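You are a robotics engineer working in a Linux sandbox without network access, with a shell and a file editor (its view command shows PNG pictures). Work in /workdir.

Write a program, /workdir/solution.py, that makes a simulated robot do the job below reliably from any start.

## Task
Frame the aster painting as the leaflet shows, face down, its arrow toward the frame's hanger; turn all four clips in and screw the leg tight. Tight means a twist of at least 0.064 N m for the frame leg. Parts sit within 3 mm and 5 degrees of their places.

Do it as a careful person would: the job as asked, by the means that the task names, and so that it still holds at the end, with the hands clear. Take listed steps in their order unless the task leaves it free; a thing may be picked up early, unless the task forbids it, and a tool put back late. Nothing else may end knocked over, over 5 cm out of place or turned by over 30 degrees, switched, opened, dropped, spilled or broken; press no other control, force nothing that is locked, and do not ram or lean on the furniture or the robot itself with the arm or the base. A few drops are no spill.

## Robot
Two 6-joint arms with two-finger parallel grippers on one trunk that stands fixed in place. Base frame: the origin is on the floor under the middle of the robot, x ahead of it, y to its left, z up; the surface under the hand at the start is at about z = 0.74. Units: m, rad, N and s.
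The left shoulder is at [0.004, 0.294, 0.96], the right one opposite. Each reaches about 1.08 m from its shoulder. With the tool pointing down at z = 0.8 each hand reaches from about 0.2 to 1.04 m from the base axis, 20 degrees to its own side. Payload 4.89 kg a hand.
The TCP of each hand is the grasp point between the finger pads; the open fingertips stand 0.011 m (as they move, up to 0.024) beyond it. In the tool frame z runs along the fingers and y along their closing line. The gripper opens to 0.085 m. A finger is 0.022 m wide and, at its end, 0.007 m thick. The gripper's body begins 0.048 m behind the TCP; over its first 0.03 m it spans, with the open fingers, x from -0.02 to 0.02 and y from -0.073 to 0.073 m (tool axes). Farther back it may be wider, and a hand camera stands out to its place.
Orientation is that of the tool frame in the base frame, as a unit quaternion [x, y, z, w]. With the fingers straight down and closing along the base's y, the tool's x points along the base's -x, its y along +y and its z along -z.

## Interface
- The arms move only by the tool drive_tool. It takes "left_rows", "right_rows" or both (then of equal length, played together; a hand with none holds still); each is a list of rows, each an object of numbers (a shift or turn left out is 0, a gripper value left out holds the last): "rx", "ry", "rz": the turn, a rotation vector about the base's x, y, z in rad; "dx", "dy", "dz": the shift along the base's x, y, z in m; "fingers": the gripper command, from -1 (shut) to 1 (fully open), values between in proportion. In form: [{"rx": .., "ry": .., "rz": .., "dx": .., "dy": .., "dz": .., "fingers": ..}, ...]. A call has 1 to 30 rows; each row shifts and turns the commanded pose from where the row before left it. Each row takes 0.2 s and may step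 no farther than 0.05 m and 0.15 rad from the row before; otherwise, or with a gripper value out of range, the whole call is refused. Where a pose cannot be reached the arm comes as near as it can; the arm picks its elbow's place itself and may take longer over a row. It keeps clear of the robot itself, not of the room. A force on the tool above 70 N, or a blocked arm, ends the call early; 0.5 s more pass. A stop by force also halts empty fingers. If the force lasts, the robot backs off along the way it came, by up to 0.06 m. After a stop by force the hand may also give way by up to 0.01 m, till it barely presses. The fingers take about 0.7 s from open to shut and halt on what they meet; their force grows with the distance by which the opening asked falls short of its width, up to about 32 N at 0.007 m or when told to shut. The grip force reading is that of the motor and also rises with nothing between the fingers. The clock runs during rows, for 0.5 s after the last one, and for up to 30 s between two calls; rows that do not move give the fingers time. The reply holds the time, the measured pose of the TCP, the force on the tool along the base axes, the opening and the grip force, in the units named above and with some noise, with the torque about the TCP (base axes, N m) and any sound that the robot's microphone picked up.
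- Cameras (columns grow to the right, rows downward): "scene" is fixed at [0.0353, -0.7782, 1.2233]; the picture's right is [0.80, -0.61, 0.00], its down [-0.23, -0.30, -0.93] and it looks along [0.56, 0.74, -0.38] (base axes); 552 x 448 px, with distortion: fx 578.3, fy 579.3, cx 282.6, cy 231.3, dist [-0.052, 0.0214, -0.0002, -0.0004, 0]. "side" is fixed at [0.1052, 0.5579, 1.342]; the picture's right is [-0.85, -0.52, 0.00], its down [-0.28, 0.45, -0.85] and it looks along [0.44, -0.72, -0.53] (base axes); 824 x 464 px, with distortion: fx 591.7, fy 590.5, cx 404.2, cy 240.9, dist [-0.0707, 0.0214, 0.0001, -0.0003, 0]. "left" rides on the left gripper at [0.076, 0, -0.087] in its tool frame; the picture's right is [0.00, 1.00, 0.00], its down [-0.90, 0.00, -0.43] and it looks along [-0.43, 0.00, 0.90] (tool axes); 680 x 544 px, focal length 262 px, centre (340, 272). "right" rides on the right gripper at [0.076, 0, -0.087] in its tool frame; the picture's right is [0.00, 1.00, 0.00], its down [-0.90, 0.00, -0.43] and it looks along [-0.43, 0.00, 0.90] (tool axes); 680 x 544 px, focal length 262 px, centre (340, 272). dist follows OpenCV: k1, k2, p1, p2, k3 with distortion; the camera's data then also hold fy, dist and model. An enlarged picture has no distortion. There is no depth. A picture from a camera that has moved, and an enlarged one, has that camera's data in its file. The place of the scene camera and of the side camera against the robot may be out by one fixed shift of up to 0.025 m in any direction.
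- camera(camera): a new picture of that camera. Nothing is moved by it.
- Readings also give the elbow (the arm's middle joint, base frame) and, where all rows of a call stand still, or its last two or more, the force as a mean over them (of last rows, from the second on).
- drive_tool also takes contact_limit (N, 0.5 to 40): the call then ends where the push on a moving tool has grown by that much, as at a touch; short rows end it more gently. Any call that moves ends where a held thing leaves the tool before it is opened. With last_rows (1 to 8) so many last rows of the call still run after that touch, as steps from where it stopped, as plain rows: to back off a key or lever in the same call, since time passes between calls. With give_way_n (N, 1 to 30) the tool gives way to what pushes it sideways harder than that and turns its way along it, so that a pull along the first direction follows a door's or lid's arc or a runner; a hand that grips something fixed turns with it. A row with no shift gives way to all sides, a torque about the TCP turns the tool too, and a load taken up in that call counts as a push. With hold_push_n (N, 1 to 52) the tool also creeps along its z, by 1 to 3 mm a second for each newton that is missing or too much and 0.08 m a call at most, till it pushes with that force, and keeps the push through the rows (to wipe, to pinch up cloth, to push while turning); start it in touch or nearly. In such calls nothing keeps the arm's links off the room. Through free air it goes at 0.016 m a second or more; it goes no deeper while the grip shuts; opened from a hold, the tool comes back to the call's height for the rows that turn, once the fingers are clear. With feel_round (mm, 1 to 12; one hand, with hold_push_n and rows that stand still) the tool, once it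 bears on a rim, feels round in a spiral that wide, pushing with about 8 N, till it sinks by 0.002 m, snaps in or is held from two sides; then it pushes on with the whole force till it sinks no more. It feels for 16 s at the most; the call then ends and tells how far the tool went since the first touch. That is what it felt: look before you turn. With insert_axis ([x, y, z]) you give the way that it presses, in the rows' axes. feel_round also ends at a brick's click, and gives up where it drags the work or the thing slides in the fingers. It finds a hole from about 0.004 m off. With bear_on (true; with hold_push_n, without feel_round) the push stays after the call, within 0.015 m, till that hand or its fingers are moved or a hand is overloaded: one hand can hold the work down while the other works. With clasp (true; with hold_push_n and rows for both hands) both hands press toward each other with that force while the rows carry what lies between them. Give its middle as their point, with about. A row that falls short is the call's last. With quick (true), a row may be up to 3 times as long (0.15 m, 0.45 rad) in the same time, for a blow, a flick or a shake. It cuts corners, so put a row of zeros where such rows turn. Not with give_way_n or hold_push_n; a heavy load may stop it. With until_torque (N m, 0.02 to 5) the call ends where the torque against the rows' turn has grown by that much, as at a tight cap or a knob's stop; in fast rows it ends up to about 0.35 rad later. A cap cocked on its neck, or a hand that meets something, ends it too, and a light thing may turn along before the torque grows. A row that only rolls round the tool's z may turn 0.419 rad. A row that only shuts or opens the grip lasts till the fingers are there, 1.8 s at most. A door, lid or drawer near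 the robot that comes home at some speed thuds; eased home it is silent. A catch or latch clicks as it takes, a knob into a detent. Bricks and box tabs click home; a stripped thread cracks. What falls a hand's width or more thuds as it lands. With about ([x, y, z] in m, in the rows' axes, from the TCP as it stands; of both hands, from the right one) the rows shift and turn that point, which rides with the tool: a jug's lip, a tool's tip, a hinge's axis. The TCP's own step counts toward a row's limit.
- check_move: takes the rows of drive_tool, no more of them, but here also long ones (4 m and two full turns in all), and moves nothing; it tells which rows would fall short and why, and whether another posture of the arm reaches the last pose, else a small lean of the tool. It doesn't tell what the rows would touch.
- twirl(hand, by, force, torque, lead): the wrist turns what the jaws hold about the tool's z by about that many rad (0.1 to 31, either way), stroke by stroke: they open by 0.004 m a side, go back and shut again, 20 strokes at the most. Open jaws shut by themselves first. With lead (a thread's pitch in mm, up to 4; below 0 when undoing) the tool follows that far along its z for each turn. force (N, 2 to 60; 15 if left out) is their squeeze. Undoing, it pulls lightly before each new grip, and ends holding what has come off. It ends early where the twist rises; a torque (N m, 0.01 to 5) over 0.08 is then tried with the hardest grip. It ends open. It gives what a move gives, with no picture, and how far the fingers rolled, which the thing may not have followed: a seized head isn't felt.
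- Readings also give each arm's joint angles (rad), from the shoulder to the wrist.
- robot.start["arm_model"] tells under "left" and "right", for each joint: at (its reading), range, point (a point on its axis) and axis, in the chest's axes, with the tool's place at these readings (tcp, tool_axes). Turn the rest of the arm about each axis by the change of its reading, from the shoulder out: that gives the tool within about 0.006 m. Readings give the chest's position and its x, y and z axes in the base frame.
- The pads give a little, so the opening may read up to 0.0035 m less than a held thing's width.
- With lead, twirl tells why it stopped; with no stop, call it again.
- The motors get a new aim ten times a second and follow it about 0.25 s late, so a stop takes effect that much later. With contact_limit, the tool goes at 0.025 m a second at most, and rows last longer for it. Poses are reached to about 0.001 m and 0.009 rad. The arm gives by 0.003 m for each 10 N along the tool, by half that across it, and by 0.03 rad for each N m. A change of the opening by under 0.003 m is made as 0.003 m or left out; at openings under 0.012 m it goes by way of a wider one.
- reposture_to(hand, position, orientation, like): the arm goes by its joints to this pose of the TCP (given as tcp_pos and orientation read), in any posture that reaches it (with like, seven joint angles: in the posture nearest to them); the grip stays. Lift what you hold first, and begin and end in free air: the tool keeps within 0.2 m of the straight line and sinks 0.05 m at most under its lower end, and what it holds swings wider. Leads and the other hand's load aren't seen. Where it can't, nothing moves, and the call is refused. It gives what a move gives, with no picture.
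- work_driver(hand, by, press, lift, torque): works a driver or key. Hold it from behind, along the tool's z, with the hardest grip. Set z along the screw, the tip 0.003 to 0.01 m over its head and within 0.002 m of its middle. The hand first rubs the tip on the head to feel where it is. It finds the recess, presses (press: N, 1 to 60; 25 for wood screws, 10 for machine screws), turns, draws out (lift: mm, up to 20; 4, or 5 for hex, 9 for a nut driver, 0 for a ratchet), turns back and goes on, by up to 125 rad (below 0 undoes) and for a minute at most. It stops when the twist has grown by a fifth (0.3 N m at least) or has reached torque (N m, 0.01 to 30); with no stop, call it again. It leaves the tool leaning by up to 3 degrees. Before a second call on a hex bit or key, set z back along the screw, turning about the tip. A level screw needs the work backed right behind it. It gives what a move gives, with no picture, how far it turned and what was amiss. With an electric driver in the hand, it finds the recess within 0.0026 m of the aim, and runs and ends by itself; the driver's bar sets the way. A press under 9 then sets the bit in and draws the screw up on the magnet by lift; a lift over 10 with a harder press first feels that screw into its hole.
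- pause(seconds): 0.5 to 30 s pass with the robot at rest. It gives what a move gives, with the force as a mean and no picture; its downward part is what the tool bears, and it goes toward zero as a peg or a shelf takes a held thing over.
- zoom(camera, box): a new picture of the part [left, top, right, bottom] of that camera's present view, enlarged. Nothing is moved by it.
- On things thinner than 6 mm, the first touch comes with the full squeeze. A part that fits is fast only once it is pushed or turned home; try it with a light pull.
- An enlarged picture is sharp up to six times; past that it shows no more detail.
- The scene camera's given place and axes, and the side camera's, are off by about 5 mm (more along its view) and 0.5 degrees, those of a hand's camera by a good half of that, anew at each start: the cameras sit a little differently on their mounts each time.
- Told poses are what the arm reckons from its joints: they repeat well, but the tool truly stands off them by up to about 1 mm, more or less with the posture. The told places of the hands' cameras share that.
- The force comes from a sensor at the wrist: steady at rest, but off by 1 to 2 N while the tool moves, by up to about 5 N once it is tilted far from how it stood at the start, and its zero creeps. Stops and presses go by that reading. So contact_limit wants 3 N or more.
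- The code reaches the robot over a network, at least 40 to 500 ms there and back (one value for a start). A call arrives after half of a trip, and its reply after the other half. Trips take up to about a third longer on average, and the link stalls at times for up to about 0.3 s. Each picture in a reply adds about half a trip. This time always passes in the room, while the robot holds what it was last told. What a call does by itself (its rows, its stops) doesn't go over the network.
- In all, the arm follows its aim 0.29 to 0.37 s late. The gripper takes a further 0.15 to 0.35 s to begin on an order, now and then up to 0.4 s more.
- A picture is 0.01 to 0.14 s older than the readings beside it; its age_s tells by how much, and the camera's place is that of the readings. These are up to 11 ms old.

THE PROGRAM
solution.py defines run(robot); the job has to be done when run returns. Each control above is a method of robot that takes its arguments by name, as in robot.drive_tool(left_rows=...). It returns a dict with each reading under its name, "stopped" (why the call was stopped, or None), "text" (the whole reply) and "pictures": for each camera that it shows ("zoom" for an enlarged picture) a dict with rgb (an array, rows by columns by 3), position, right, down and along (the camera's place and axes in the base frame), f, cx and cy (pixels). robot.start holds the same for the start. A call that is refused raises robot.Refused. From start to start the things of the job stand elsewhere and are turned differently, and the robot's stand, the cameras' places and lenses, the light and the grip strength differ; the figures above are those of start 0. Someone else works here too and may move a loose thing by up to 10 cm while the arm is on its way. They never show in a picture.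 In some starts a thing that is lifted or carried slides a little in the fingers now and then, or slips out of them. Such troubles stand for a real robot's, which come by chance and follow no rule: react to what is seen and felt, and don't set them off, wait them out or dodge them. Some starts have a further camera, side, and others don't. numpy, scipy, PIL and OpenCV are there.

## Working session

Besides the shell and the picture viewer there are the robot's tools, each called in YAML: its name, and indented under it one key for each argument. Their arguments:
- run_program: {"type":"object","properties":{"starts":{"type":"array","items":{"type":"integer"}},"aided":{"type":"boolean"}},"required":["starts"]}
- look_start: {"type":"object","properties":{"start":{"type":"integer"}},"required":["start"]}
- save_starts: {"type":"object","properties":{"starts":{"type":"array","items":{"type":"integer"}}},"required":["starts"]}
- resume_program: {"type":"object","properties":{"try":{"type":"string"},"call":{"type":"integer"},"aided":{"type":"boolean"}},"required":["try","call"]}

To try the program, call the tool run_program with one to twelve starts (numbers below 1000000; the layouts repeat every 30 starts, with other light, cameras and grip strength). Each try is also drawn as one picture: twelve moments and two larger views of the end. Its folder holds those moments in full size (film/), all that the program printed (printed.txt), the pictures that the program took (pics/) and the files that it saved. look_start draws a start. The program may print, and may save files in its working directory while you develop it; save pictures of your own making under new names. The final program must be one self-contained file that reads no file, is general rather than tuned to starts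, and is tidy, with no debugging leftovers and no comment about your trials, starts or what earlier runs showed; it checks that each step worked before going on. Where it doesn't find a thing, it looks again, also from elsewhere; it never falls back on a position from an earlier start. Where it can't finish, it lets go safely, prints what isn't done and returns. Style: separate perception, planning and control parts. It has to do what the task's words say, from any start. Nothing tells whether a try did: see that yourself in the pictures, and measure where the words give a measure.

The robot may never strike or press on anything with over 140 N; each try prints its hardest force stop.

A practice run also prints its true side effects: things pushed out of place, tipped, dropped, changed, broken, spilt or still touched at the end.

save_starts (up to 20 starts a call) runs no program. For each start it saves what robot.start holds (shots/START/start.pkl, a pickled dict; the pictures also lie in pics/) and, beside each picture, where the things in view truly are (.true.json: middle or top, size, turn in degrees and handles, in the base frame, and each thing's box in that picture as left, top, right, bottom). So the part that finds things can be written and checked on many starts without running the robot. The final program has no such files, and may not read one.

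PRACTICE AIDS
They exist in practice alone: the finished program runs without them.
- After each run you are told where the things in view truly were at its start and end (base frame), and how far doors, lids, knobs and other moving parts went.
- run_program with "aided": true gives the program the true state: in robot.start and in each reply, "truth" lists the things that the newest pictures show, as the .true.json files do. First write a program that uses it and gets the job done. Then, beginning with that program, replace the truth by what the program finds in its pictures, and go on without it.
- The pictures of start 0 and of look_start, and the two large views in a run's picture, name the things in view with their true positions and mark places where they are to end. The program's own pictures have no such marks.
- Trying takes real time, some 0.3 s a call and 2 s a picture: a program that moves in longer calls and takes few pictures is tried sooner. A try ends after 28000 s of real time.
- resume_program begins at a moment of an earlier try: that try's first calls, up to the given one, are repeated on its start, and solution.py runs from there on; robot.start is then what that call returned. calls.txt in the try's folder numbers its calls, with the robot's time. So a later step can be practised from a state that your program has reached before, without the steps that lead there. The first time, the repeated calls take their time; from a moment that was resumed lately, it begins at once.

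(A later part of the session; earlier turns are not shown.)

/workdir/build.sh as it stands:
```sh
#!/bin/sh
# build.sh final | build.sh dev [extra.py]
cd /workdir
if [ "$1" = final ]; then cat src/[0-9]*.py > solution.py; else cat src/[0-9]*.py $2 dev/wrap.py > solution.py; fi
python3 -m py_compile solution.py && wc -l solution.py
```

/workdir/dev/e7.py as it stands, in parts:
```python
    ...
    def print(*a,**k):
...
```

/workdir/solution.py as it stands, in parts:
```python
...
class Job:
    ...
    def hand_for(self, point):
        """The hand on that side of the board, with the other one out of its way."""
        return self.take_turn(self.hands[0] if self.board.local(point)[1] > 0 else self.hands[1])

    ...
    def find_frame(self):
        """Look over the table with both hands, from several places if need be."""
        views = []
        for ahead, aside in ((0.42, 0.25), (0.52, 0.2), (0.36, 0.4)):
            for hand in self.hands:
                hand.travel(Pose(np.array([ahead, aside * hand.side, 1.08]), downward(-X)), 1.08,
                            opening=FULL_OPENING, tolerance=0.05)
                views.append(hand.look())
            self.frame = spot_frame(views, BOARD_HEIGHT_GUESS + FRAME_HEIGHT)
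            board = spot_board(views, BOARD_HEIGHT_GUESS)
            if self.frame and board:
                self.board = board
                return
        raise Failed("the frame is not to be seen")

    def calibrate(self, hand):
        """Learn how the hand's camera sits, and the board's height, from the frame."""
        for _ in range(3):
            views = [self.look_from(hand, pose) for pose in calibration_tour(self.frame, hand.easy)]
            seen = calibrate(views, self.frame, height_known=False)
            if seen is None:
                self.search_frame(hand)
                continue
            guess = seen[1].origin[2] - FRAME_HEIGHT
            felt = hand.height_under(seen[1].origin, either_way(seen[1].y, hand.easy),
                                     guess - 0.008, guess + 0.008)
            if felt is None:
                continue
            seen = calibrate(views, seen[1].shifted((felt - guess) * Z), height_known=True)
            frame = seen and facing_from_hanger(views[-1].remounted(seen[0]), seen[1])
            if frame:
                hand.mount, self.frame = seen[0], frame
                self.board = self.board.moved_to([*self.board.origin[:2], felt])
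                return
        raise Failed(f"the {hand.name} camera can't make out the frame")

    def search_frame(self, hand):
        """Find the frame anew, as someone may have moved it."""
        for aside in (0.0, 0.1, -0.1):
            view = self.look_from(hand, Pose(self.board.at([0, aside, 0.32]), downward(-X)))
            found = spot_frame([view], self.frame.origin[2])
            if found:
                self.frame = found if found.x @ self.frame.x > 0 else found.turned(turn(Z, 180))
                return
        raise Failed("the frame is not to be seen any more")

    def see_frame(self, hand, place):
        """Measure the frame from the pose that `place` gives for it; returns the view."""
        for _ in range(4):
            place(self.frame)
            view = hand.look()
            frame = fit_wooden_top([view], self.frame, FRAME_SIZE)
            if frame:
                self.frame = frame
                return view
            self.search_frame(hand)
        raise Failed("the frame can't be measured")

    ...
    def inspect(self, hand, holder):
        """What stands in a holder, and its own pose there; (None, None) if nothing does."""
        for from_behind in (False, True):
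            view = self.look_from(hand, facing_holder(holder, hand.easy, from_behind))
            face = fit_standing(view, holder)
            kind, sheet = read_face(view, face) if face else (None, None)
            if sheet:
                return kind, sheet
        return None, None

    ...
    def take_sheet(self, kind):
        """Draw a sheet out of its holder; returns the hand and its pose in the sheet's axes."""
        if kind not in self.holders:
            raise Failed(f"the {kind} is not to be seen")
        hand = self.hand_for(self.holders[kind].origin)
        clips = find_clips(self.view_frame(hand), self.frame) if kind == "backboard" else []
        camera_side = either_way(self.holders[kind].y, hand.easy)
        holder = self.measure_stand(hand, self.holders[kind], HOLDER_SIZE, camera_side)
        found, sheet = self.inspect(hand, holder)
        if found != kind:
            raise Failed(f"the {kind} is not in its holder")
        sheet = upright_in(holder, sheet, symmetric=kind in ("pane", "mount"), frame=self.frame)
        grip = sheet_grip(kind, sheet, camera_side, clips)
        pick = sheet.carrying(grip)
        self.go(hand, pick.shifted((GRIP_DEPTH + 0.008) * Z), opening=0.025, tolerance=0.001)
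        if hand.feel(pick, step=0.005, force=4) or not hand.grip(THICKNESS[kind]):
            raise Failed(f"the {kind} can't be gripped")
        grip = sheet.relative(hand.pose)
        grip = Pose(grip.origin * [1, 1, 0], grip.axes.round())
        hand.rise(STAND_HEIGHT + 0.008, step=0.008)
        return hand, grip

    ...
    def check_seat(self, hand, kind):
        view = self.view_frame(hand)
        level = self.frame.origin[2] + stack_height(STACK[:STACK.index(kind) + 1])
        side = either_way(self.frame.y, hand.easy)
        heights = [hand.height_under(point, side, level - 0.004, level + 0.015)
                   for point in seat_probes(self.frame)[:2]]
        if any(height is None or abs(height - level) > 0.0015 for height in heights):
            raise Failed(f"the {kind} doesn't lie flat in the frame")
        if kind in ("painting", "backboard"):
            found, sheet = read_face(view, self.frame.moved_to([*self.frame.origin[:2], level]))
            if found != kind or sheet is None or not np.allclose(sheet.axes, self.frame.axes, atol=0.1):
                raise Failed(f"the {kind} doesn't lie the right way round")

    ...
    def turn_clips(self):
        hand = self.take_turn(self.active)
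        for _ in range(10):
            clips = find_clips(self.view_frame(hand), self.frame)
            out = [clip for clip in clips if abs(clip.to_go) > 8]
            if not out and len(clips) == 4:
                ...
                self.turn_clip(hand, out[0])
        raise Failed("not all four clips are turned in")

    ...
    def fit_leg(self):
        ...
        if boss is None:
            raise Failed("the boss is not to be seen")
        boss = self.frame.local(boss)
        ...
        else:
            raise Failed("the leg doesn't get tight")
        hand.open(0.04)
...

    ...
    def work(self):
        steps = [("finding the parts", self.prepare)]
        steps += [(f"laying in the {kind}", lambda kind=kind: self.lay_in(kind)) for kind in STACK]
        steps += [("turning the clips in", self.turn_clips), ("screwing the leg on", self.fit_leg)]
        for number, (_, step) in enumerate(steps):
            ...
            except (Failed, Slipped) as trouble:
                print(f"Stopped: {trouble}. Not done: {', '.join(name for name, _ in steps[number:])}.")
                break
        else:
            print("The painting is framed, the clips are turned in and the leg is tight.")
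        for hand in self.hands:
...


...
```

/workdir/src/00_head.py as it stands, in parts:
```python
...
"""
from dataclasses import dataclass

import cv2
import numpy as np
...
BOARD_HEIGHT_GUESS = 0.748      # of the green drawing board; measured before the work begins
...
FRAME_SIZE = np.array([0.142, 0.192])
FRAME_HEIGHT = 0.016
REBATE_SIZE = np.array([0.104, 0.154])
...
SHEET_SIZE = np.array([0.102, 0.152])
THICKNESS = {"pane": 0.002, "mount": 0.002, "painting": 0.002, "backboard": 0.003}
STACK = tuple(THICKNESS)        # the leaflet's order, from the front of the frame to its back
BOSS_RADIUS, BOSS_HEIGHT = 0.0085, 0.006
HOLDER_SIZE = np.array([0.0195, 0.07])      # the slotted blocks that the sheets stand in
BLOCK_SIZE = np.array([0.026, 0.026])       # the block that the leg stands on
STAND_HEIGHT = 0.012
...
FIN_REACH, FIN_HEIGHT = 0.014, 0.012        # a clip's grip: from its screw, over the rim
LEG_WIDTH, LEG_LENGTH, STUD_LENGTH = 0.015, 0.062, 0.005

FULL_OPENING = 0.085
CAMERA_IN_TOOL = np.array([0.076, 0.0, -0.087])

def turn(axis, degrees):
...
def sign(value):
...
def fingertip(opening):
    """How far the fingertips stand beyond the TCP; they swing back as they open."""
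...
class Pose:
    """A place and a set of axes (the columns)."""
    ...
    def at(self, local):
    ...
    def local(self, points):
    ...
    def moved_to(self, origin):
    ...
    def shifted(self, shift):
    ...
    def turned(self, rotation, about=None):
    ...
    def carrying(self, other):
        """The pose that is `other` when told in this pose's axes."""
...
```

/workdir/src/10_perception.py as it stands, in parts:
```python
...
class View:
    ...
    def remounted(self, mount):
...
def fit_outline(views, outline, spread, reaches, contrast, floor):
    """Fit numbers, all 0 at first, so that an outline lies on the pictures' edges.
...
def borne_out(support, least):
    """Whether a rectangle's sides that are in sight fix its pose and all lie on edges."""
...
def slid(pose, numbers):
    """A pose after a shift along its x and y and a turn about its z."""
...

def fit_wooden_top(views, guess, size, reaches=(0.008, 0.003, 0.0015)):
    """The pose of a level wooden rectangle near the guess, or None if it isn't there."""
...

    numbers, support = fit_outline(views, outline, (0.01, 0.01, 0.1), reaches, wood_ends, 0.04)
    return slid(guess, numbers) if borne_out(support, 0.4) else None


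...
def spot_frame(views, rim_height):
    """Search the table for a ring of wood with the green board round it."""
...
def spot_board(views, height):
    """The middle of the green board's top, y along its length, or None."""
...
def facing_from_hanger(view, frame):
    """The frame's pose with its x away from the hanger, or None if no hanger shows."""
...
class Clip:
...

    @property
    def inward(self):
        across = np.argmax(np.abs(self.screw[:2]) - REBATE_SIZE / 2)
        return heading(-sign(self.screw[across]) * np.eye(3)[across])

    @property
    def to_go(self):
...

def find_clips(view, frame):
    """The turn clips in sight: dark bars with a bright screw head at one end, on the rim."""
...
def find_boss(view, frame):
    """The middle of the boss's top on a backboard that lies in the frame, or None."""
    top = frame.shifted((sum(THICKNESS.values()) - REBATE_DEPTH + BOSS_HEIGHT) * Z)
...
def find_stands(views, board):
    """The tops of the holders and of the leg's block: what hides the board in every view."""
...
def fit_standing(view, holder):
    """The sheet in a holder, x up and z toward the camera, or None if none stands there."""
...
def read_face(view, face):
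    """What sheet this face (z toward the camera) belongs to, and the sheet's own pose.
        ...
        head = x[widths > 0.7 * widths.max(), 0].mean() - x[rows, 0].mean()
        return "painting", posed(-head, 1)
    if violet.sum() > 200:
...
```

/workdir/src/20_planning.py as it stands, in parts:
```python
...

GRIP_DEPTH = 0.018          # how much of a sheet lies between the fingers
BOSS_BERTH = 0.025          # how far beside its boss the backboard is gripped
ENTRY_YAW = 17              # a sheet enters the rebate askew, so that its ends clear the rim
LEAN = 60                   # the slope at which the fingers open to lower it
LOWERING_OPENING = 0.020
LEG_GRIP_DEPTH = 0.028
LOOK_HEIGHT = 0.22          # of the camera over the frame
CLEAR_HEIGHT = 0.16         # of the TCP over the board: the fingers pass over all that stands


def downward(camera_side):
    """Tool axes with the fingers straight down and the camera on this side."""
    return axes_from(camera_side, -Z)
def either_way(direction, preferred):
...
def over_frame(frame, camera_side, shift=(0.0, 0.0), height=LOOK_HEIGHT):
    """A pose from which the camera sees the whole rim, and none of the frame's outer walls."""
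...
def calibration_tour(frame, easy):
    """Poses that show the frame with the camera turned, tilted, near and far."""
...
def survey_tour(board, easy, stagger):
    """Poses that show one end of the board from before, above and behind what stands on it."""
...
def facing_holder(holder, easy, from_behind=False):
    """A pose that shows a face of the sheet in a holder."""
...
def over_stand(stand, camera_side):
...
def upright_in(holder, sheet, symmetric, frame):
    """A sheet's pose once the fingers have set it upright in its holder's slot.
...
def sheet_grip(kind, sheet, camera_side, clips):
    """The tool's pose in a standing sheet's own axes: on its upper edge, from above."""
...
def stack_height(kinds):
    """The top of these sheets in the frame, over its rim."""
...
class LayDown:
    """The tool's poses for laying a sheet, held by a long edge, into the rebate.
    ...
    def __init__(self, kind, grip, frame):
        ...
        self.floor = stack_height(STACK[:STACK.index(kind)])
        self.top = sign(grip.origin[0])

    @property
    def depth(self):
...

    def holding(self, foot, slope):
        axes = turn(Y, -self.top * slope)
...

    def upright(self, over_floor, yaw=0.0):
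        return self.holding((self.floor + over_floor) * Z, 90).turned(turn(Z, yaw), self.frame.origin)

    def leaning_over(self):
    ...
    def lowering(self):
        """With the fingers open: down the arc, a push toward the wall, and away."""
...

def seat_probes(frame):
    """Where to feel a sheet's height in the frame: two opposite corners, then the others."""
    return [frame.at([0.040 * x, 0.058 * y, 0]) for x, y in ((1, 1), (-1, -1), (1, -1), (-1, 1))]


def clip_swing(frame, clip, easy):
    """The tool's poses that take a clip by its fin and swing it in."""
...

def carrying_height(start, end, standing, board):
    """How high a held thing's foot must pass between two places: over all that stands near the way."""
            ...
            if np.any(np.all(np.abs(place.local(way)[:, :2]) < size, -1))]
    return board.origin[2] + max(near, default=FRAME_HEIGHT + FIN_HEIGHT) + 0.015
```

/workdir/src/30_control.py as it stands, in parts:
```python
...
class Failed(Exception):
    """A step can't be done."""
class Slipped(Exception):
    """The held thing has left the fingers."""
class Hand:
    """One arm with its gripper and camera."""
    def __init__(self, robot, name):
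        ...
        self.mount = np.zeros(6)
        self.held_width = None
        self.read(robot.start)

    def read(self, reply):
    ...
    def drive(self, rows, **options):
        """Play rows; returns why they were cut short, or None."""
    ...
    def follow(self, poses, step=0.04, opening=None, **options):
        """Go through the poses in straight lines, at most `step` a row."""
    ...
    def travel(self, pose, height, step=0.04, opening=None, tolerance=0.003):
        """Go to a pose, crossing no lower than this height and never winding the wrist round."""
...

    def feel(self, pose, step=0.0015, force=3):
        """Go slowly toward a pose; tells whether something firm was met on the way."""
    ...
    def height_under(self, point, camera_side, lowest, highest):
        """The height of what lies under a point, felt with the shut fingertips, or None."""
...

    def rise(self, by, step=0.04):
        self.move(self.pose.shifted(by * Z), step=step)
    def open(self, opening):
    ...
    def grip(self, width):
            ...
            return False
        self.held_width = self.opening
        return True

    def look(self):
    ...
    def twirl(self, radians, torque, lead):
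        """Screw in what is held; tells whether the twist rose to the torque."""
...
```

View /workdir/tmp/a.png

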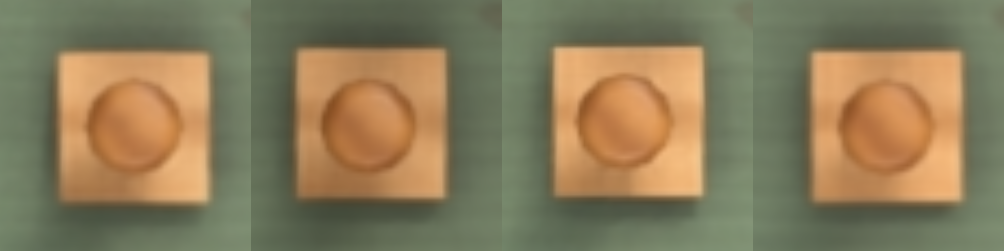

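```bash
cd /workdir && python3 - <<'E'
import re
def sub(f,a,b,n=1):
    s=open(f).read(); assert s.count(a)>=1,(f,a); open(f,'w').write(s.replace(a,b) if n==0 else s.replace(a,b,n))
sub('src/00_head.py','BLOCK_SIZE = np.array([0.026, 0.026])','BLOCK_SIZE = np.array([0.030, 0.030])')
P='src/20_planning.py'
sub(P,'GRIP_DEPTH = 0.018 ','GRIP_DEPTH = 0.026 ')
sub(P,'ENTRY_YAW = 17 ','ENTRY_YAW = 32 ')
sub(P,'CLEAR_HEIGHT = 0.16 ','HEADROOM = 0.022            # under a carried thing\nCLEAR_HEIGHT = 0.16 ')
sub(P,'default=FRAME_HEIGHT + FIN_HEIGHT) + 0.015','default=FRAME_HEIGHT + FIN_HEIGHT) + HEADROOM')
sub(P,'''        self.top = sign(grip.origin[0])

''','''        self.ground = -FRAME_HEIGHT if kind == STACK[0] else self.floor     # under it when askew
        self.top = sign(grip.origin[0])

''')
sub(P,'''    def upright(self, over_floor, yaw=0.0):
        return self.holding((self.floor + over_floor) * Z, 90).turned(turn(Z, yaw), self.frame.origin)
''','''    def upright(self, foot_height, yaw=0.0):
        return self.holding(foot_height * Z, 90).turned(turn(Z, yaw), self.frame.origin)
''')
sub(P,'''def seat_probes(frame):
    """Where to feel a sheet's height in the frame: two opposite corners, then the others."""
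    return [frame.at([0.040 * x, 0.058 * y, 0]) for x, y in ((1, 1), (-1, -1), (1, -1), (-1, 1))]
''','''def slide_off_rim(heights):
    """Where to press on a sheet that has these heights at the probes, and which way to push it."""
    slope = np.array(heights) @ np.sign(SEAT_PROBES) / 2
    uphill = np.sign(slope) * (np.abs(slope) > max(0.6 * np.abs(slope).max(), 0.001))
    return uphill * SEAT_PROBES[0], -0.004 * uphill
''')
sub(P,'''the fingers pass over all that stands
''','''the fingers pass over all that stands

# Where a sheet's height in the frame is felt: two opposite corners, then the others.
SEAT_PROBES = np.array([[1, 1, 0], [-1, -1, 0], [1, -1, 0], [-1, 1, 0]]) * [0.040, 0.058, 0]
''')
sub('src/10_perception.py','''def fit_wooden_top(views, guess, size, reaches=(0.008, 0.003, 0.0015)):''','''def fit_wooden_top(view, guess, size, reaches=(0.008, 0.003, 0.0015), least=0.4):''')
sub('src/10_perception.py','''    numbers, support = fit_outline(views, outline, (0.01, 0.01, 0.1), reaches, wood_ends, 0.04)
    return slid(guess, numbers) if borne_out(support, 0.4) else None''','''    numbers, support = fit_outline([view], outline, (0.01, 0.01, 0.1), reaches, wood_ends, 0.04)
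    return slid(guess, numbers) if borne_out(support, least) else None''')
C='src/30_control.py'
sub(C,'''        self.held_width = None
        self.read(robot.start)
''','''        self.held_width = self.taken_at = None
        self.read(robot.start)
''')
sub(C,'''        self.held_width = self.opening
        return True''','''        self.held_width, self.taken_at = self.opening, self.pose
        return True''')
sub(C,'def feel(self, pose, step=0.0015, force=3):','def feel(self, pose, step=0.0015, force=4):')
sub(C,'''    def rise(self, by, step=0.04):''','''    def drag(self, poses, step=0.004):
        """Press on what the fingertips touch, and take it along."""
        self.follow([self.pose] * 4 + list(poses), step, hold_push_n=4)

    def rise(self, by, step=0.04):''')
E
cat > src/40_job.py <<'E'
# ---------------------------------------------------------------------------
# The job
# ---------------------------------------------------------------------------

class Job:
    def __init__(self, robot):
        self.robot = robot
        self.hands = [Hand(robot, "left"), Hand(robot, "right")]
        self.board = Pose.level([0.42, 0, BOARD_HEIGHT_GUESS])
        self.frame = None
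        self.holders = {}       # the holder of each sheet that still stands
        self.block = None       # the leg's
        self.active = None

    # --- getting about

    def hand_for(self, point):
        """The hand on that side of the board, with the other one out of its way."""
        return self.take_turn(self.hands[0] if self.board.local(point)[1] > 0 else self.hands[1])

    def take_turn(self, hand):
        if self.active not in (None, hand):
            self.park(self.active)
        self.active = hand
        return hand

    def go(self, hand, pose, **options):
        hand.travel(pose, self.board.origin[2] + CLEAR_HEIGHT, **options)

    def look_from(self, hand, pose):
        self.go(hand, pose, opening=FULL_OPENING, tolerance=0.02)
        return hand.look()

    def park(self, hand):
        aside = self.board.origin + [0, 0.35 * hand.side, 0.3]
        self.go(hand, Pose(aside, downward(-X)), tolerance=0.05)

    def carry(self, hand, pose, reach, leaving):
        """Bring the held thing, whose foot is `reach` below the TCP, from its stand to a pose."""
        standing = [(holder, (0.04, SHEET_SIZE[1] + 0.005), SHEET_SIZE[0])
                    for holder in self.holders.values() if holder is not leaving]
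        if self.block not in (None, leaving):
            standing.append((self.block, (0.05, 0.1), STAND_HEIGHT + LEG_LENGTH))
        height = carrying_height(hand.pose.origin, pose.origin, standing, self.board)
        hand.travel(pose, height + reach, step=0.025, tolerance=0.001)

    def pick(self, hand, pose, width):
        """Grip a standing thing from above and draw it off its stand; tells whether that worked."""
        self.go(hand, pose.shifted(0.036 * Z), opening=width + 0.022, tolerance=0.001)
        if not hand.feel(pose, step=0.005) and hand.grip(width):
            hand.rise(STAND_HEIGHT + 0.008, step=0.008)
            return True
        hand.open(width + 0.022)
        hand.rise(0.04)
        return False

    def put_back(self, hand):
        """Set down what the hand still holds where it was taken from."""
        if hand.held_width:
            hand.travel(hand.taken_at.shifted(0.04 * Z), self.board.origin[2] + 0.25, tolerance=0.001)
            hand.feel(hand.taken_at)
            hand.open(hand.held_width + 0.022)
            hand.rise(0.04)

    # --- finding things

    def find_frame(self):
        """Look over the table with both hands, from several places if need be."""
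        views = []
        for ahead, aside in ((0.42, 0.25), (0.52, 0.2), (0.36, 0.4)):
            for hand in self.hands:
                hand.travel(Pose(np.array([ahead, aside * hand.side, 1.08]), downward(-X)), 1.08,
                            opening=FULL_OPENING, tolerance=0.05)
                views.append(hand.look())
            self.frame = spot_frame(views, BOARD_HEIGHT_GUESS + FRAME_HEIGHT)
            board = spot_board(views, BOARD_HEIGHT_GUESS)
            if self.frame and board:
                self.board = board
                return
        raise Failed("the frame is not to be seen")

    def calibrate(self, hand):
        """Learn how the hand's camera sits, and the board's height, from the frame."""
        for _ in range(3):
            views = [self.look_from(hand, pose) for pose in calibration_tour(self.frame, hand.easy)]
            seen = calibrate(views, self.frame, height_known=False)
            if seen is None:
                self.search_frame(hand)
                continue
            guess = seen[1].origin[2] - FRAME_HEIGHT
            felt = hand.height_under(seen[1].origin, either_way(seen[1].y, hand.easy),
                                     guess - 0.008, guess + 0.008)
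            if felt is None:
                continue
            seen = calibrate(views, seen[1].shifted((felt - guess) * Z), height_known=True)
            frame = seen and facing_from_hanger(views[-1].remounted(seen[0]), seen[1])
            if frame:
                hand.mount, self.frame = seen[0], frame
                self.board = self.board.moved_to([*self.board.origin[:2], felt])
                return
        raise Failed(f"the {hand.name} camera can't make out the frame")

    def search_frame(self, hand):
        """Find the frame anew, as someone may have moved it."""
        for aside in (0.0, 0.1, -0.1):
            hand.travel(Pose(self.board.at([0, aside, 0.3]), downward(-X)), self.board.origin[2] + 0.3,
                        tolerance=0.02)
            found = spot_frame([hand.look()], self.frame.origin[2])
            if found:
                self.frame = found if found.x @ self.frame.x > 0 else found.turned(turn(Z, 180))
                return
        raise Failed("the frame is not to be seen any more")

    def see_frame(self, hand, go_over):
        """Measure the frame from where `go_over` takes the hand; returns the view."""
        for _ in range(4):
            go_over()
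            view = hand.look()
            frame = fit_wooden_top(view, self.frame, FRAME_SIZE)
            if frame:
                self.frame = frame
                return view
            self.search_frame(hand)
        raise Failed("the frame can't be measured")

    def view_frame(self, hand, quarter_turns=0):
        def go_over():
            along = either_way(self.frame.y, hand.easy)
            side = turn(Z, 90 * quarter_turns * hand.side) @ along
            self.go(hand, over_frame(self.frame, side), opening=FULL_OPENING)

        return self.see_frame(hand, go_over)

    def see_clips(self, hand):
        """The frame's clips; those that don't show from one side are looked for from others."""
        clips = {}
        for quarter_turns in range(3):
            for clip in find_clips(self.view_frame(hand, quarter_turns), self.frame):
                clips.setdefault(round(clip.inward), clip)
            if len(clips) == 4:
                break
        return list(clips.values())

    def see_boss(self, hand):
        """The middle of the boss's top, in the frame's axes."""
        for quarter_turns in range(3):
            boss = find_boss(self.view_frame(hand, quarter_turns), self.frame)
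            if boss is not None:
                return self.frame.local(boss)
        raise Failed("the boss is not to be seen")

    def inspect(self, hand, holder):
        """What stands in a holder, and its own pose there; (None, None) if nothing does."""
        for from_behind in (False, True):
            view = self.look_from(hand, facing_holder(holder, hand.easy, from_behind))
            face = fit_standing(view, holder)
            kind, sheet = read_face(view, face) if face else (None, None)
            if sheet:
                return kind, sheet
        return None, None

    def survey(self):
        """Find the sheets in their holders and the leg's block."""
        views = []
        for stagger in (0.0, -0.07, 0.05):
            for hand in self.hands[::-1]:
                self.take_turn(hand)
                views += [self.look_from(hand, pose)
                          for pose in survey_tour(self.board, hand.easy, stagger)]
            holders, blocks = find_stands(views, self.board)
            if len(holders) >= len(STACK) and blocks:
                break
        self.block = blocks[0] if blocks else None
        self.holders = {}
        for holder in sorted(holders, key=lambda holder: -holder.origin[1]):
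            kind, _ = self.inspect(self.hand_for(holder.origin), holder)
            if kind:
                self.holders[kind] = holder

    def measure_stand(self, hand, stand, size, camera_side):
        view = self.look_from(hand, over_stand(stand, camera_side))
        return fit_wooden_top(view, stand, size, (0.005, 0.002, 0.001), least=0.3) or stand

    # --- the sheets

    def lay_in(self, kind):
        for _ in range(5):
            try:
                taken = self.take_standing(kind)
                if taken is None:
                    self.survey()
                    continue
                hand, grip = taken
                self.lay_down(hand, kind, grip)
                self.check_face(kind, self.settle(hand, kind))
                return
            except Slipped:
                print(f"The {kind} has slipped.")
        raise Failed(f"the {kind} can't be brought into the frame")

    def take_standing(self, kind):
        """Draw a sheet out of its holder; returns the hand and its pose in the sheet's axes."""
        if kind not in self.holders:
            return None
        hand = self.hand_for(self.holders[kind].origin)
        clips = self.see_clips(hand) if kind == "backboard" else []
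        camera_side = either_way(self.holders[kind].y, hand.easy)
        holder = self.measure_stand(hand, self.holders[kind], HOLDER_SIZE, camera_side)
        found, sheet = self.inspect(hand, holder)
        if found != kind:
            return None
        sheet = upright_in(holder, sheet, symmetric=kind in ("pane", "mount"), frame=self.frame)
        grip = sheet_grip(kind, sheet, camera_side, clips)
        return (hand, grip) if self.pick(hand, sheet.carrying(grip), THICKNESS[kind]) else None

    def lay_down(self, hand, kind, grip):
        plan = LayDown(kind, grip, self.frame)
        if not any(self.stand_in_frame(hand, kind, plan) for _ in range(3)):
            raise Failed(f"the {kind} doesn't go into the frame")
        hand.follow([plan.upright(plan.floor + 0.001), *plan.leaning_over()])
        hand.open(LOWERING_OPENING)
        way = plan.lowering()
        if hand.follow(way):
            hand.follow(way[-1:], step=0.003)
        self.holders.pop(kind, None)
        hand.rise(0.04)

    def stand_in_frame(self, hand, kind, plan):
        """Stand the held sheet in the rebate, and learn by that just how it lies in the fingers."""
        def go_over():
            plan.frame = self.frame
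            self.carry(hand, plan.upright(FIN_HEIGHT + HEADROOM, yaw), plan.reach, self.holders.get(kind))

        yaw = ENTRY_YAW * sign(np.cross(plan.upright(0).x, hand.easy)[2])
        self.see_frame(hand, go_over)
        go_over()

        # Pressed on its foot, a sheet that has turned in the fingers comes square again.
        if not hand.feel(plan.upright(plan.ground - 0.006, yaw), force=7):
            return False
        slide = hand.pose.origin[2] - plan.upright(plan.ground).origin[2]
        hand.follow([hand.pose.shifted((plan.floor - plan.ground + 0.001) * Z)], step=0.004)
        if not self.frame_is_there(hand):
            return False
        plan.frame, plan.grip = self.frame, plan.grip.shifted(plan.top * slide * X)
        hand.follow([plan.upright(plan.floor + 0.001, part * yaw) for part in np.linspace(1, 0, 12)])

        # The frame gives way when pushed: afterwards the sheet's end lies against its wall.
        push = -sign(self.board.local(self.frame.origin)[1])
        hand.follow([plan.upright(plan.floor + 0.001).shifted(0.003 * push * self.frame.y)], step=0.001)
        if not self.frame_is_there(hand):
            return False
        beside = self.frame.local(hand.pose.origin)[1] - push * (REBATE_SIZE - SHEET_SIZE)[1] / 2
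        plan.frame, plan.grip = self.frame, plan.grip.moved_to([plan.grip.origin[0], beside, 0])
        return True

    def frame_is_there(self, hand):
        frame = fit_wooden_top(hand.look(), self.frame, FRAME_SIZE)
        self.frame = frame or self.frame
        return frame is not None

    def settle(self, hand, kind):
        """Feel whether a sheet lies flat in the rebate, and slide it off the rim if it doesn't."""
        level = self.frame.origin[2] + stack_height(STACK[:STACK.index(kind) + 1])

        def excess(probe):
            height = hand.height_under(self.frame.at(probe), either_way(self.frame.y, hand.easy),
                                       level - 0.004, level + 0.025)
            return -0.004 if height is None else height - level

        for _ in range(5):
            view = self.view_frame(hand)
            heights = [excess(probe) for probe in SEAT_PROBES[:2]]
            if np.abs(heights).max() < 0.0013:
                return view
            heights += [excess(probe) for probe in SEAT_PROBES[2:]]
            if max(heights) < -0.0013:
                raise Slipped()
            spot, shift = slide_off_rim(heights)
            if shift.any():
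                excess(spot)
                hand.drag([hand.pose.shifted(self.frame.axes @ shift)], step=0.001)
                hand.rise(0.02)
        raise Failed(f"the {kind} doesn't lie flat in the frame")

    def check_face(self, kind, view):
        if kind in ("painting", "backboard"):
            level = stack_height(STACK[:STACK.index(kind) + 1])
            found, sheet = read_face(view, self.frame.shifted(level * Z))
            if found != kind or sheet is None or not np.allclose(sheet.axes, self.frame.axes, atol=0.1):
                raise Failed(f"the {kind} doesn't lie the right way round")

    # --- the clips

    def turn_clips(self):
        hand = self.active
        for _ in range(10):
            clips = self.see_clips(hand)
            out = [clip for clip in clips if abs(clip.to_go) > 3.5]
            if not out and len(clips) == 4:
                return
            if out:
                self.turn_clip(hand, max(out, key=lambda clip: abs(clip.to_go)))
        raise Failed("not all four clips are turned in")

    def turn_clip(self, hand, clip):
        swing = clip_swing(self.frame, clip, hand.easy)
        hand.travel(swing[0].shifted(0.015 * Z), swing[0].origin[2] + 0.04, opening=0.016, tolerance=0.001)
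        if not hand.feel(swing[0], step=0.004):
            hand.open(0.0)
            hand.follow(swing[1:])
            hand.open(0.016)
        hand.rise(0.03)

    # --- the leg

    def fit_leg(self):
        for _ in range(5):
            if self.block is None:
                self.survey()
                continue
            hand = self.hand_for(self.block.origin)
            boss = self.see_boss(hand)
            try:
                if not self.take_leg(hand):
                    self.block = None
                    continue
                if not any(self.enter_stud(hand, boss) for _ in range(3)):
                    raise Failed("the leg's stud doesn't find the boss's hole")
            except Slipped:
                print("The leg has slipped.")
                continue
            return self.tighten(hand, self.frame.at(boss)[2])
        raise Failed("the leg can't be brought to the frame")

    def take_leg(self, hand):
        block = self.measure_stand(hand, self.block, BLOCK_SIZE, -X)
        return self.pick(hand, holding_leg(block.origin - STUD_LENGTH * Z), LEG_WIDTH)

    def enter_stud(self, hand, boss):
        """Set the stud into the boss's hole; a touch on the backboard tells how deep it has gone."""
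        def beside(height):
            return holding_leg(self.frame.at([0, 0, boss[2] + height]))

        def sunk():
            return 0.0013 < on_boss.origin[2] - hand.pose.origin[2] < 0.004

        self.see_frame(hand, lambda: self.carry(hand, beside(HEADROOM + 0.01), LEG_REACH, self.block))
        if not hand.feel(beside(-BOSS_HEIGHT - 0.006), step=0.002):
            return False
        on_boss = hand.pose.moved_to([*self.frame.at(boss)[:2], hand.pose.origin[2] + BOSS_HEIGHT])
        hand.travel(on_boss.shifted(0.003 * Z), on_boss.origin[2] + 0.004, step=0.01, tolerance=0.0007)
        if hand.feel(on_boss.shifted(-0.005 * Z), step=0.001) and not sunk():
            hand.drive([{}] * 5, hold_push_n=6, feel_round=3)
        return sunk()

    def tighten(self, hand, boss_height):
        """Screw the leg in till the twist rises, and feel whether it has come down on the boss."""
        for _ in range(3):
            grip = hand.pose
            tight = hand.twirl(8 * np.pi, LEG_TORQUE, LEG_PITCH)
            grip = grip.moved_to(hand.pose.origin)
            hand.open(LEG_WIDTH + 0.022)
            hand.rise(LEG_GRIP_DEPTH + 0.01)
            home = boss_height + LEG_LENGTH
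            top = hand.height_under(grip.origin, -X, home - 0.003, home + 0.008)
            hand.rise(0.01)
            if top is None:
                break
            if tight and top < home + 0.0012:
                return
            hand.open(LEG_WIDTH + 0.022)
            hand.feel(grip, step=0.004)
        raise Failed("the leg doesn't get tight")

    # --- all of it

    def prepare(self):
        self.find_frame()
        for hand in self.hands:
            self.park(hand)
        for hand in self.hands:
            self.calibrate(self.take_turn(hand))
        self.survey()

    def withdraw(self):
        for hand in self.hands:
            for move in (self.put_back, self.park):
                try:
                    move(hand)
                except (Failed, Slipped, self.robot.Refused) as trouble:
                    print(f"The {hand.name} hand can't withdraw: {trouble}.")

    def work(self):
        steps = [("finding the parts", self.prepare)]
        steps += [(f"laying in the {kind}", partial(self.lay_in, kind)) for kind in STACK]
        steps += [("turning the clips in", self.turn_clips), ("screwing the leg on", self.fit_leg)]
        for number, (_, step) in enumerate(steps):
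            try:
                step()
            except (Failed, Slipped, self.robot.Refused) as trouble:
                print(f"Stopped: {trouble}. Not done: {', '.join(name for name, _ in steps[number:])}.")
                break
        else:
            print("The painting is framed, the clips are turned in and the leg is tight.")
        self.withdraw()


def run(robot):
    Job(robot).work()
E
python3 - <<'E'
def sub(f,a,b,n=1):
    s=open(f).read(); assert s.count(a)>=1,(f,a); open(f,'w').write(s.replace(a,b,n))
P='/workdir/src/20_planning.py'
sub('/workdir/src/00_head.py','from dataclasses import dataclass\n','from dataclasses import dataclass\nfrom functools import partial\n')
sub('/workdir/src/00_head.py','LEG_WIDTH, LEG_LENGTH, STUD_LENGTH = 0.015, 0.062, 0.005\n','LEG_WIDTH, LEG_LENGTH, STUD_LENGTH = 0.015, 0.062, 0.005\nLEG_PITCH = 0.8                             # mm a turn\nLEG_TORQUE = 0.12                           # N m; well over the 0.064 that counts as tight\n')
sub(P,'LEG_GRIP_DEPTH = 0.028\n','LEG_GRIP_DEPTH = 0.028\nLEG_REACH = LEG_LENGTH + STUD_LENGTH + fingertip(LEG_WIDTH) - LEG_GRIP_DEPTH    # from TCP to stud tip\n')
sub(P,'''    def holding(self, foot, slope):''','''    @property
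    def reach(self):
        """From the TCP to the sheet's foot."""
        return SHEET_SIZE[0] / 2 + abs(self.grip.origin[0])

    def holding(self, foot, slope):''')
sub(P,'''def carrying_height(''','''def holding_leg(stud_tip):
    return Pose(stud_tip + LEG_REACH * Z, downward(-X))


def carrying_height(''')
E
./build.sh dev
```

```text
1345 solution.py
```

run_program:
  starts: [25,26,27,28]
  aided: true

```text
start 25: the program ran to its end; ended at 681 s after 287 calls; force stops 0; side effects: none; picture: runs/017_start25/film.png
truly, at the start (base frame, m): acrylic pane middle [0.295, -0.225, 0.799], turned -90.0 degrees; window mount middle [0.43, 0.255, 0.799], turned -90.0 degrees; aster painting middle [0.43, -0.225, 0.799], turned -90.0 degrees; frame backboard middle [0.291, 0.255, 0.799], turned -90.0 degrees; frame leg middle [0.26, -0.055, 0.788], turned -90.0 degrees; picture frame leaflet middle [0.64, 0.105, 0.873], turned -89.0 degrees; left turn clip middle [0.402, 0.098, 0.767], turned to 0.0 degrees (shut 0.0, open 90.0); far turn clip middle [0.458, 0.047, 0.767], turned to 0.0 degrees (shut 0.0, open 90.0); right turn clip middle [0.398, -0.068, 0.767], turned to 0.0 degrees (shut 0.0, open 90.0); picture frame middle [0.4, 0.015, 0.757], turned -90.0 degrees; near turn clip middle [0.342, -0.033, 0.767], turned to 0.0 degrees (shut 0.0, open 90.0)
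truly, at the end (base frame, m): acrylic pane middle [0.401, 0.019, 0.755], turned -91.0 degrees; window mount middle [0.401, 0.017, 0.757], turned -91.0 degrees; aster painting middle [0.401, 0.018, 0.759], turned -91.0 degrees; frame backboard middle [0.401, 0.018, 0.764], turned -91.0 degrees; frame leg middle [0.427, 0.018, 0.797], turned -89.0 degrees; left turn clip middle [0.395, 0.091, 0.767], turned to 89.7 degrees (shut 0.0, open 90.0); right turn clip middle [0.407, -0.055, 0.767], turned to 90.6 degrees (shut 0.0, open 90.0); near turn clip middle [0.352, -0.019, 0.767], turned to 90.3 degrees (shut 0.0, open 90.0); far turn clip middle [0.449, 0.059, 0.767], turned to 89.9 degrees (shut 0.0, open 90.0); picture frame leaflet middle [0.64, 0.105, 0.873], turned -89.0 degrees
truly, parts that move: left turn clip turns from 0 (shut) to 90 (open) degrees: 0 at the start, 0 to 89.7 on the way, 89.7 at the end; far turn clip turns from 0 (shut) to 90 (open) degrees: 0 at the start, 0 to 89.9 on the way, 89.9 at the end; right turn clip turns from 0 (shut) to 90 (open) degrees: 0 at the start, 0 to 90.6 on the way, 90.6 at the end; near turn clip turns from 0 (shut) to 90 (open) degrees: 0 at the start, 0 to 90.4 on the way, 90.3 at the end
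The painting is framed, the clips are turned in and the leg is tight.

start 26: the program ran to its end; ended at 665 s after 252 calls; force stops 0; side effects: none; picture: runs/017_start26/film.png
truly, at the start (base frame, m): acrylic pane middle [0.295, -0.175, 0.799], turned -90.0 degrees; window mount middle [0.43, 0.305, 0.799], turned -90.0 degrees; aster painting middle [0.43, -0.175, 0.799], turned -90.0 degrees; frame backboard middle [0.291, 0.305, 0.799], turned -90.0 degrees; frame leg middle [0.26, -0.005, 0.788], turned -90.0 degrees; picture frame leaflet middle [0.69, 0.112, 0.873], turned -100.0 degrees; light switch rocker middle [0.986, 0.4, 1.143], turned to 7.0 degrees (shut -7.0, open 7.0); right turn clip middle [0.398, -0.018, 0.767], turned to 0.0 degrees (shut 0.0, open 90.0); left turn clip middle [0.402, 0.148, 0.767], turned to 0.0 degrees (shut 0.0, open 90.0); far turn clip middle [0.458, 0.097, 0.767], turned to 0.0 degrees (shut 0.0, open 90.0); picture frame middle [0.4, 0.065, 0.757], turned -90.0 degrees; picture frame drawing board middle [0.37, 0.065, 0.75], turned -90.0 degrees
truly, at the end (base frame, m): acrylic pane middle [0.395, 0.062, 0.755], turned -88.0 degrees; window mount middle [0.395, 0.062, 0.757], turned -88.0 degrees; aster painting middle [0.395, 0.063, 0.759], turned -88.0 degrees; frame backboard middle [0.396, 0.062, 0.764], turned -87.0 degrees; frame leg middle [0.421, 0.064, 0.797], turned -89.0 degrees; left turn clip middle [0.385, 0.135, 0.767], turned to 89.9 degrees (shut 0.0, open 90.0); right turn clip middle [0.407, -0.01, 0.767], turned to 91.7 degrees (shut 0.0, open 90.0); near turn clip middle [0.35, 0.023, 0.767], turned to 90.2 degrees (shut 0.0, open 90.0); far turn clip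 middle [0.441, 0.106, 0.767], turned to 90.0 degrees (shut 0.0, open 90.0)
truly, parts that move: light switch rocker turns from -7 (shut) to 7 (open) degrees: 7 at the start, 7 to 7 on the way, 7 at the end; right turn clip turns from 0 (shut) to 90 (open) degrees: 0 at the start, 0 to 91.7 on the way, 91.7 at the end; left turn clip turns from 0 (shut) to 90 (open) degrees: 0 at the start, 0 to 89.9 on the way, 89.9 at the end; far turn clip turns from 0 (shut) to 90 (open) degrees: 0 at the start, 0 to 90 on the way, 90 at the end; near turn clip turns from 0 (shut) to 90 (open) degrees: 0 at the start, 0 to 90.2 on the way, 90.2 at the end
The painting is framed, the clips are turned in and the leg is tight.

start 27: the program ran to its end; ended at 631 s after 254 calls; force stops 0; side effects: none; picture: runs/017_start27/film.png
truly, at the start (base frame, m): acrylic pane middle [0.295, -0.225, 0.799], turned -90.0 degrees; window mount middle [0.43, 0.255, 0.799], turned -90.0 degrees; aster painting middle [0.43, -0.225, 0.799], turned -90.0 degrees; frame backboard middle [0.291, 0.255, 0.799], turned -90.0 degrees; frame leg middle [0.26, -0.055, 0.788], turned -90.0 degrees; picture frame leaflet middle [0.673, -0.027, 0.873], turned -97.0 degrees; right turn clip middle [0.398, -0.068, 0.767], turned to 0.0 degrees (shut 0.0, open 90.0); far turn clip middle [0.458, 0.047, 0.767], turned to 0.0 degrees (shut 0.0, open 90.0); left turn clip middle [0.402, 0.098, 0.767], turned to 0.0 degrees (shut 0.0, open 90.0); near turn clip middle [0.342, -0.033, 0.767], turned to 0.0 degrees (shut 0.0, open 90.0); picture frame middle [0.4, 0.015, 0.757], turned -90.0 degrees; picture frame drawing board middle [0.37, 0.015, 0.75], turned -90.0 degrees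; light switch rocker middle [0.986, 0.35, 1.143], turned to 7.0 degrees (shut -7.0, open 7.0)
truly, at the end (base frame, m): acrylic pane middle [0.397, 0.017, 0.755], turned -89.0 degrees; window mount middle [0.398, 0.016, 0.757], turned -89.0 degrees; aster painting middle [0.398, 0.016, 0.759], turned -89.0 degrees; frame backboard middle [0.398, 0.016, 0.764], turned -88.0 degrees; frame leg middle [0.424, 0.017, 0.797], turned -85.0 degrees; left turn clip middle [0.388, 0.088, 0.767], turned to 90.0 degrees (shut 0.0, open 90.0); right turn clip middle [0.407, -0.056, 0.767], turned to 91.8 degrees (shut 0.0, open 90.0); near turn clip middle [0.351, -0.023, 0.767], turned to 89.9 degrees (shut 0.0, open 90.0); far turn clip middle [0.444, 0.059, 0.767], turned to 89.1 degrees (shut 0.0, open 90.0)
truly, parts that move: right turn clip turns from 0 (shut) to 90 (open) degrees: 0 at the start, 0 to 91.8 on the way, 91.8 at the end; far turn clip turns from 0 (shut) to 90 (open) degrees: 0 at the start, 0 to 89.1 on the way, 89.1 at the end; left turn clip turns from 0 (shut) to 90 (open) degrees: 0 at the start, 0 to 90 on the way, 90 at the end; near turn clip turns from 0 (shut) to 90 (open) degrees: 0 at the start, 0 to 89.9 on the way, 89.9 at the end; light switch rocker turns from -7 (shut) to 7 (open) degrees: 7 at the start, 7 to 7 on the way, 7 at the end
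The painting is framed, the clips are turned in and the leg is tight.

start 28: the program ran to its end; ended at 676 s after 255 calls; force stops 0; side effects: none; picture: runs/017_start28/film.png
truly, at the start (base frame, m): acrylic pane middle [0.345, -0.325, 0.799], turned -90.0 degrees; window mount middle [0.48, 0.155, 0.799], turned -90.0 degrees; aster painting middle [0.48, -0.325, 0.799], turned -90.0 degrees; frame backboard middle [0.341, 0.155, 0.799], turned -90.0 degrees; frame leg middle [0.31, -0.155, 0.788], turned -90.0 degrees; left turn clip middle [0.452, -0.002, 0.767], turned to 0.0 degrees (shut 0.0, open 90.0); far turn clip middle [0.508, -0.053, 0.767], turned to 0.0 degrees (shut 0.0, open 90.0); picture frame leaflet middle [0.692, -0.125, 0.873], turned -90.0 degrees; picture frame middle [0.45, -0.085, 0.757], turned -90.0 degrees; picture frame drawing board middle [0.42, -0.085, 0.75], turned -90.0 degrees; near turn clip middle [0.392, -0.133, 0.767], turned to 0.0 degrees (shut 0.0, open 90.0); right turn clip middle [0.448, -0.168, 0.767], turned to 0.0 degrees (shut 0.0, open 90.0)
truly, at the end (base frame, m): acrylic pane middle [0.448, -0.08, 0.755], turned -89.0 degrees; window mount middle [0.447, -0.08, 0.757], turned -89.0 degrees; aster painting middle [0.447, -0.08, 0.759], turned -89.0 degrees; frame backboard middle [0.448, -0.081, 0.764], turned -89.0 degrees; frame leg middle [0.474, -0.081, 0.797], turned -87.0 degrees; right turn clip middle [0.456, -0.153, 0.767], turned to 90.5 degrees (shut 0.0, open 90.0); left turn clip middle [0.439, -0.008, 0.767], turned to 90.5 degrees (shut 0.0, open 90.0); near turn clip middle [0.4, -0.119, 0.767], turned to 90.3 degrees (shut 0.0, open 90.0); far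 turn clip middle [0.495, -0.038, 0.767], turned to 90.5 degrees (shut 0.0, open 90.0)
truly, parts that move: left turn clip turns from 0 (shut) to 90 (open) degrees: 0 at the start, 0 to 90.5 on the way, 90.5 at the end; far turn clip turns from 0 (shut) to 90 (open) degrees: 0 at the start, 0 to 90.5 on the way, 90.5 at the end; near turn clip turns from 0 (shut) to 90 (open) degrees: 0 at the start, 0 to 90.3 on the way, 90.3 at the end; right turn clip turns from 0 (shut) to 90 (open) degrees: 0 at the start, 0 to 90.5 on the way, 90.5 at the end
The painting is framed, the clips are turned in and the leg is tight.
```

```bash
cd /workdir && python3 dev/slips.py 017; cd dev; python3 slide.py 017; cd ..; for r in runs/017_*; do echo -n "$r None $(grep -c 'fit_wooden_top None' $r/log.txt) round $(grep -c 'went since' $r/log.txt) h: "; grep "= height" $r/log.txt | awk '{printf "%.1f ", $3*1000}'; echo; done; grep -E "enter_stud|tighten" runs/017_start27/log.txt | sed -E 's/ M\[[^]]*\]//; s/stopped in row.*changed.*/TOUCH/' | cut -c1-170
```

```text
017_start25
017_start26
017_start27
017_start28
start25 pane -0,1,49 h103 | moun -1,0,50 h102 | pain 0,1,49 h102 | back 25,-3,50 h103 | leg 2,0,29 h67
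start26 pane -1,-0,49 h103 | moun -2,0,49 h103 | pain -3,-1,48 h103 | back 25,-3,48 h103 | leg -2,-0,29 h67
start27 pane -0,-0,49 h102 | moun 0,0,49 h103 | pain 1,0,48 h104 | back 25,-3,48 h102 | leg -1,1,28 h67
start28 pane 1,0,50 h102 | moun -1,0,49 h102 | pain 1,-0,49 h104 | back 26,-3,49 h102 | leg -0,-1,30 h68
runs/017_start25 None 0 round 1 h: 748.3 748.2 757.8 756.0 758.0 756.0 758.0 756.0 756.1 758.2 758.1 759.9 759.7 763.0 763.0 831.2 831.1 
runs/017_start26 None 0 round 0 h: 748.0 747.9 755.4 755.8 757.7 757.8 759.3 759.3 762.5 762.4 830.6 830.6 
runs/017_start27 None 0 round 0 h: 748.4 747.7 755.3 755.4 758.3 758.3 759.2 759.3 763.0 763.0 830.4 830.4 
runs/017_start28 None 0 round 1 h: 748.2 748.6 756.6 756.4 758.1 757.9 760.3 760.2 762.9 762.8 831.6 831.5 
230 fit_leg><genexpr>>enter_stud>see_frame><lambda>>carry drive r t500 p[397.2  16.3 863.2] F[-0.3, -0.5, 0.2] gap 14.8/44 q7 0.7
231 fit_leg><genexpr>>enter_stud>see_frame camer
232 fit_leg><genexpr>>enter_stud drive r t505 p[396.5  16.4 824.5] F[-0.1, -0.3, 2.0] gap 14.8/45 q7 0.7 || TOUCH
233 fit_leg><genexpr>>enter_stud drive r t507 p[396.5  16.4 824.5] F[0.4, -0.7, 1.3] gap 14.8/46 q7 0.7 || TOUCH
234 fit_leg><genexpr>>enter_stud drive r t509 p[422.4  17.  834. ] F[-1.1, -0.3, 0.0] gap 14.8/45 q7 0.6
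235 fit_leg><genexpr>>enter_stud drive r t512 p[422.6  17.2 828.4] F[-0.2, -0.2, 1.7] gap 14.8/45 q7 0.6 || TOUCH
236 fit_leg><genexpr>>enter_stud drive r t513 p[422.6  17.2 828.4] F[-0.4, 0.0, 1.6] gap 14.8/45 q7 0.6 || TOUCH
237 fit_leg>tighten twirl r t575 p[422.7  16.3 827.4] F[0.1, 0.4, 0.2] gap 22.4/0 q7 2.6 || fingers rolled: 17.628 | strokes: 7
238 fit_leg>tighten drive r t576 p[422.8  16.3 827.4] F[-0.1, 0.1, 0.7] gap 37.2/0 q7 2.6
239 fit_leg>tighten drive r t578 p[423.   16.2 865.7] F[0.0, 0.2, 0.1] gap 37.2/0 q7 2.6
240 fit_leg>tighten drive r t582 p[422.4  16.3 862. ] F[-0.3, 0.2, 0.7] gap 0.0/32 q7 0.6
241 fit_leg>tighten drive r t584 p[422.6  16.4 854.1] F[0.0, 0.1, 1.0] gap 0.0/33 q7 0.6 || TOUCH
242 fit_leg>tighten drive r t586 p[422.7  16.4 854.1] F[0.3, -0.1, 1.6] gap 0.0/32 q7 0.6 || TOUCH
243 fit_leg>tighten drive r t587 p[422.8  16.5 864.3] F[0.3, 0.5, 0.0] gap 0.0/33 q7 0.6
244 fit_leg>tighten drive r t588 p[422.8  16.5 864.3] F[0.0, 0.6, 0.3] gap 36.8/0 q7 0.6
245 fit_leg>tighten drive r t591 p[423.1  16.6 827.3] F[0.2, 0.1, 0.3] gap 36.8/0 q7 0.6
246 fit_leg>tighten twirl r t615 p[423.4  16.3 827.7] F[0.3, 0.3, -0.1] gap 22.4/0 q7 -0.4 || fingers rolled: 2.042 | strokes: 4 | stopped: the twist at the wrist rose to
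247 fit_leg>tighten drive r t617 p[423.4  16.3 827.7] F[-0.3, 0.0, -0.1] gap 37.2/0 q7 -0.4
248 fit_leg>tighten drive r t618 p[422.6  16.2 865.3] F[0.2, 0.1, 0.0] gap 37.2/0 q7 -0.4
249 fit_leg>tighten drive r t621 p[423.7  16.4 862.5] F[0.0, 0.0, 0.4] gap 0.0/32 q7 0.6
250 fit_leg>tighten drive r t623 p[423.6  16.4 854.1] F[0.3, 0.2, 1.1] gap 0.0/32 q7 0.6 || TOUCH
251 fit_leg>tighten drive r t624 p[423.6  16.4 854.1] F[-0.2, 0.0, 1.5] gap 0.0/32 q7 0.6 || TOUCH
252 fit_leg>tighten drive r t626 p[423.5  16.4 864.1] F[0.0, 0.7, -0.2] gap 0.0/32 q7 0.6
```

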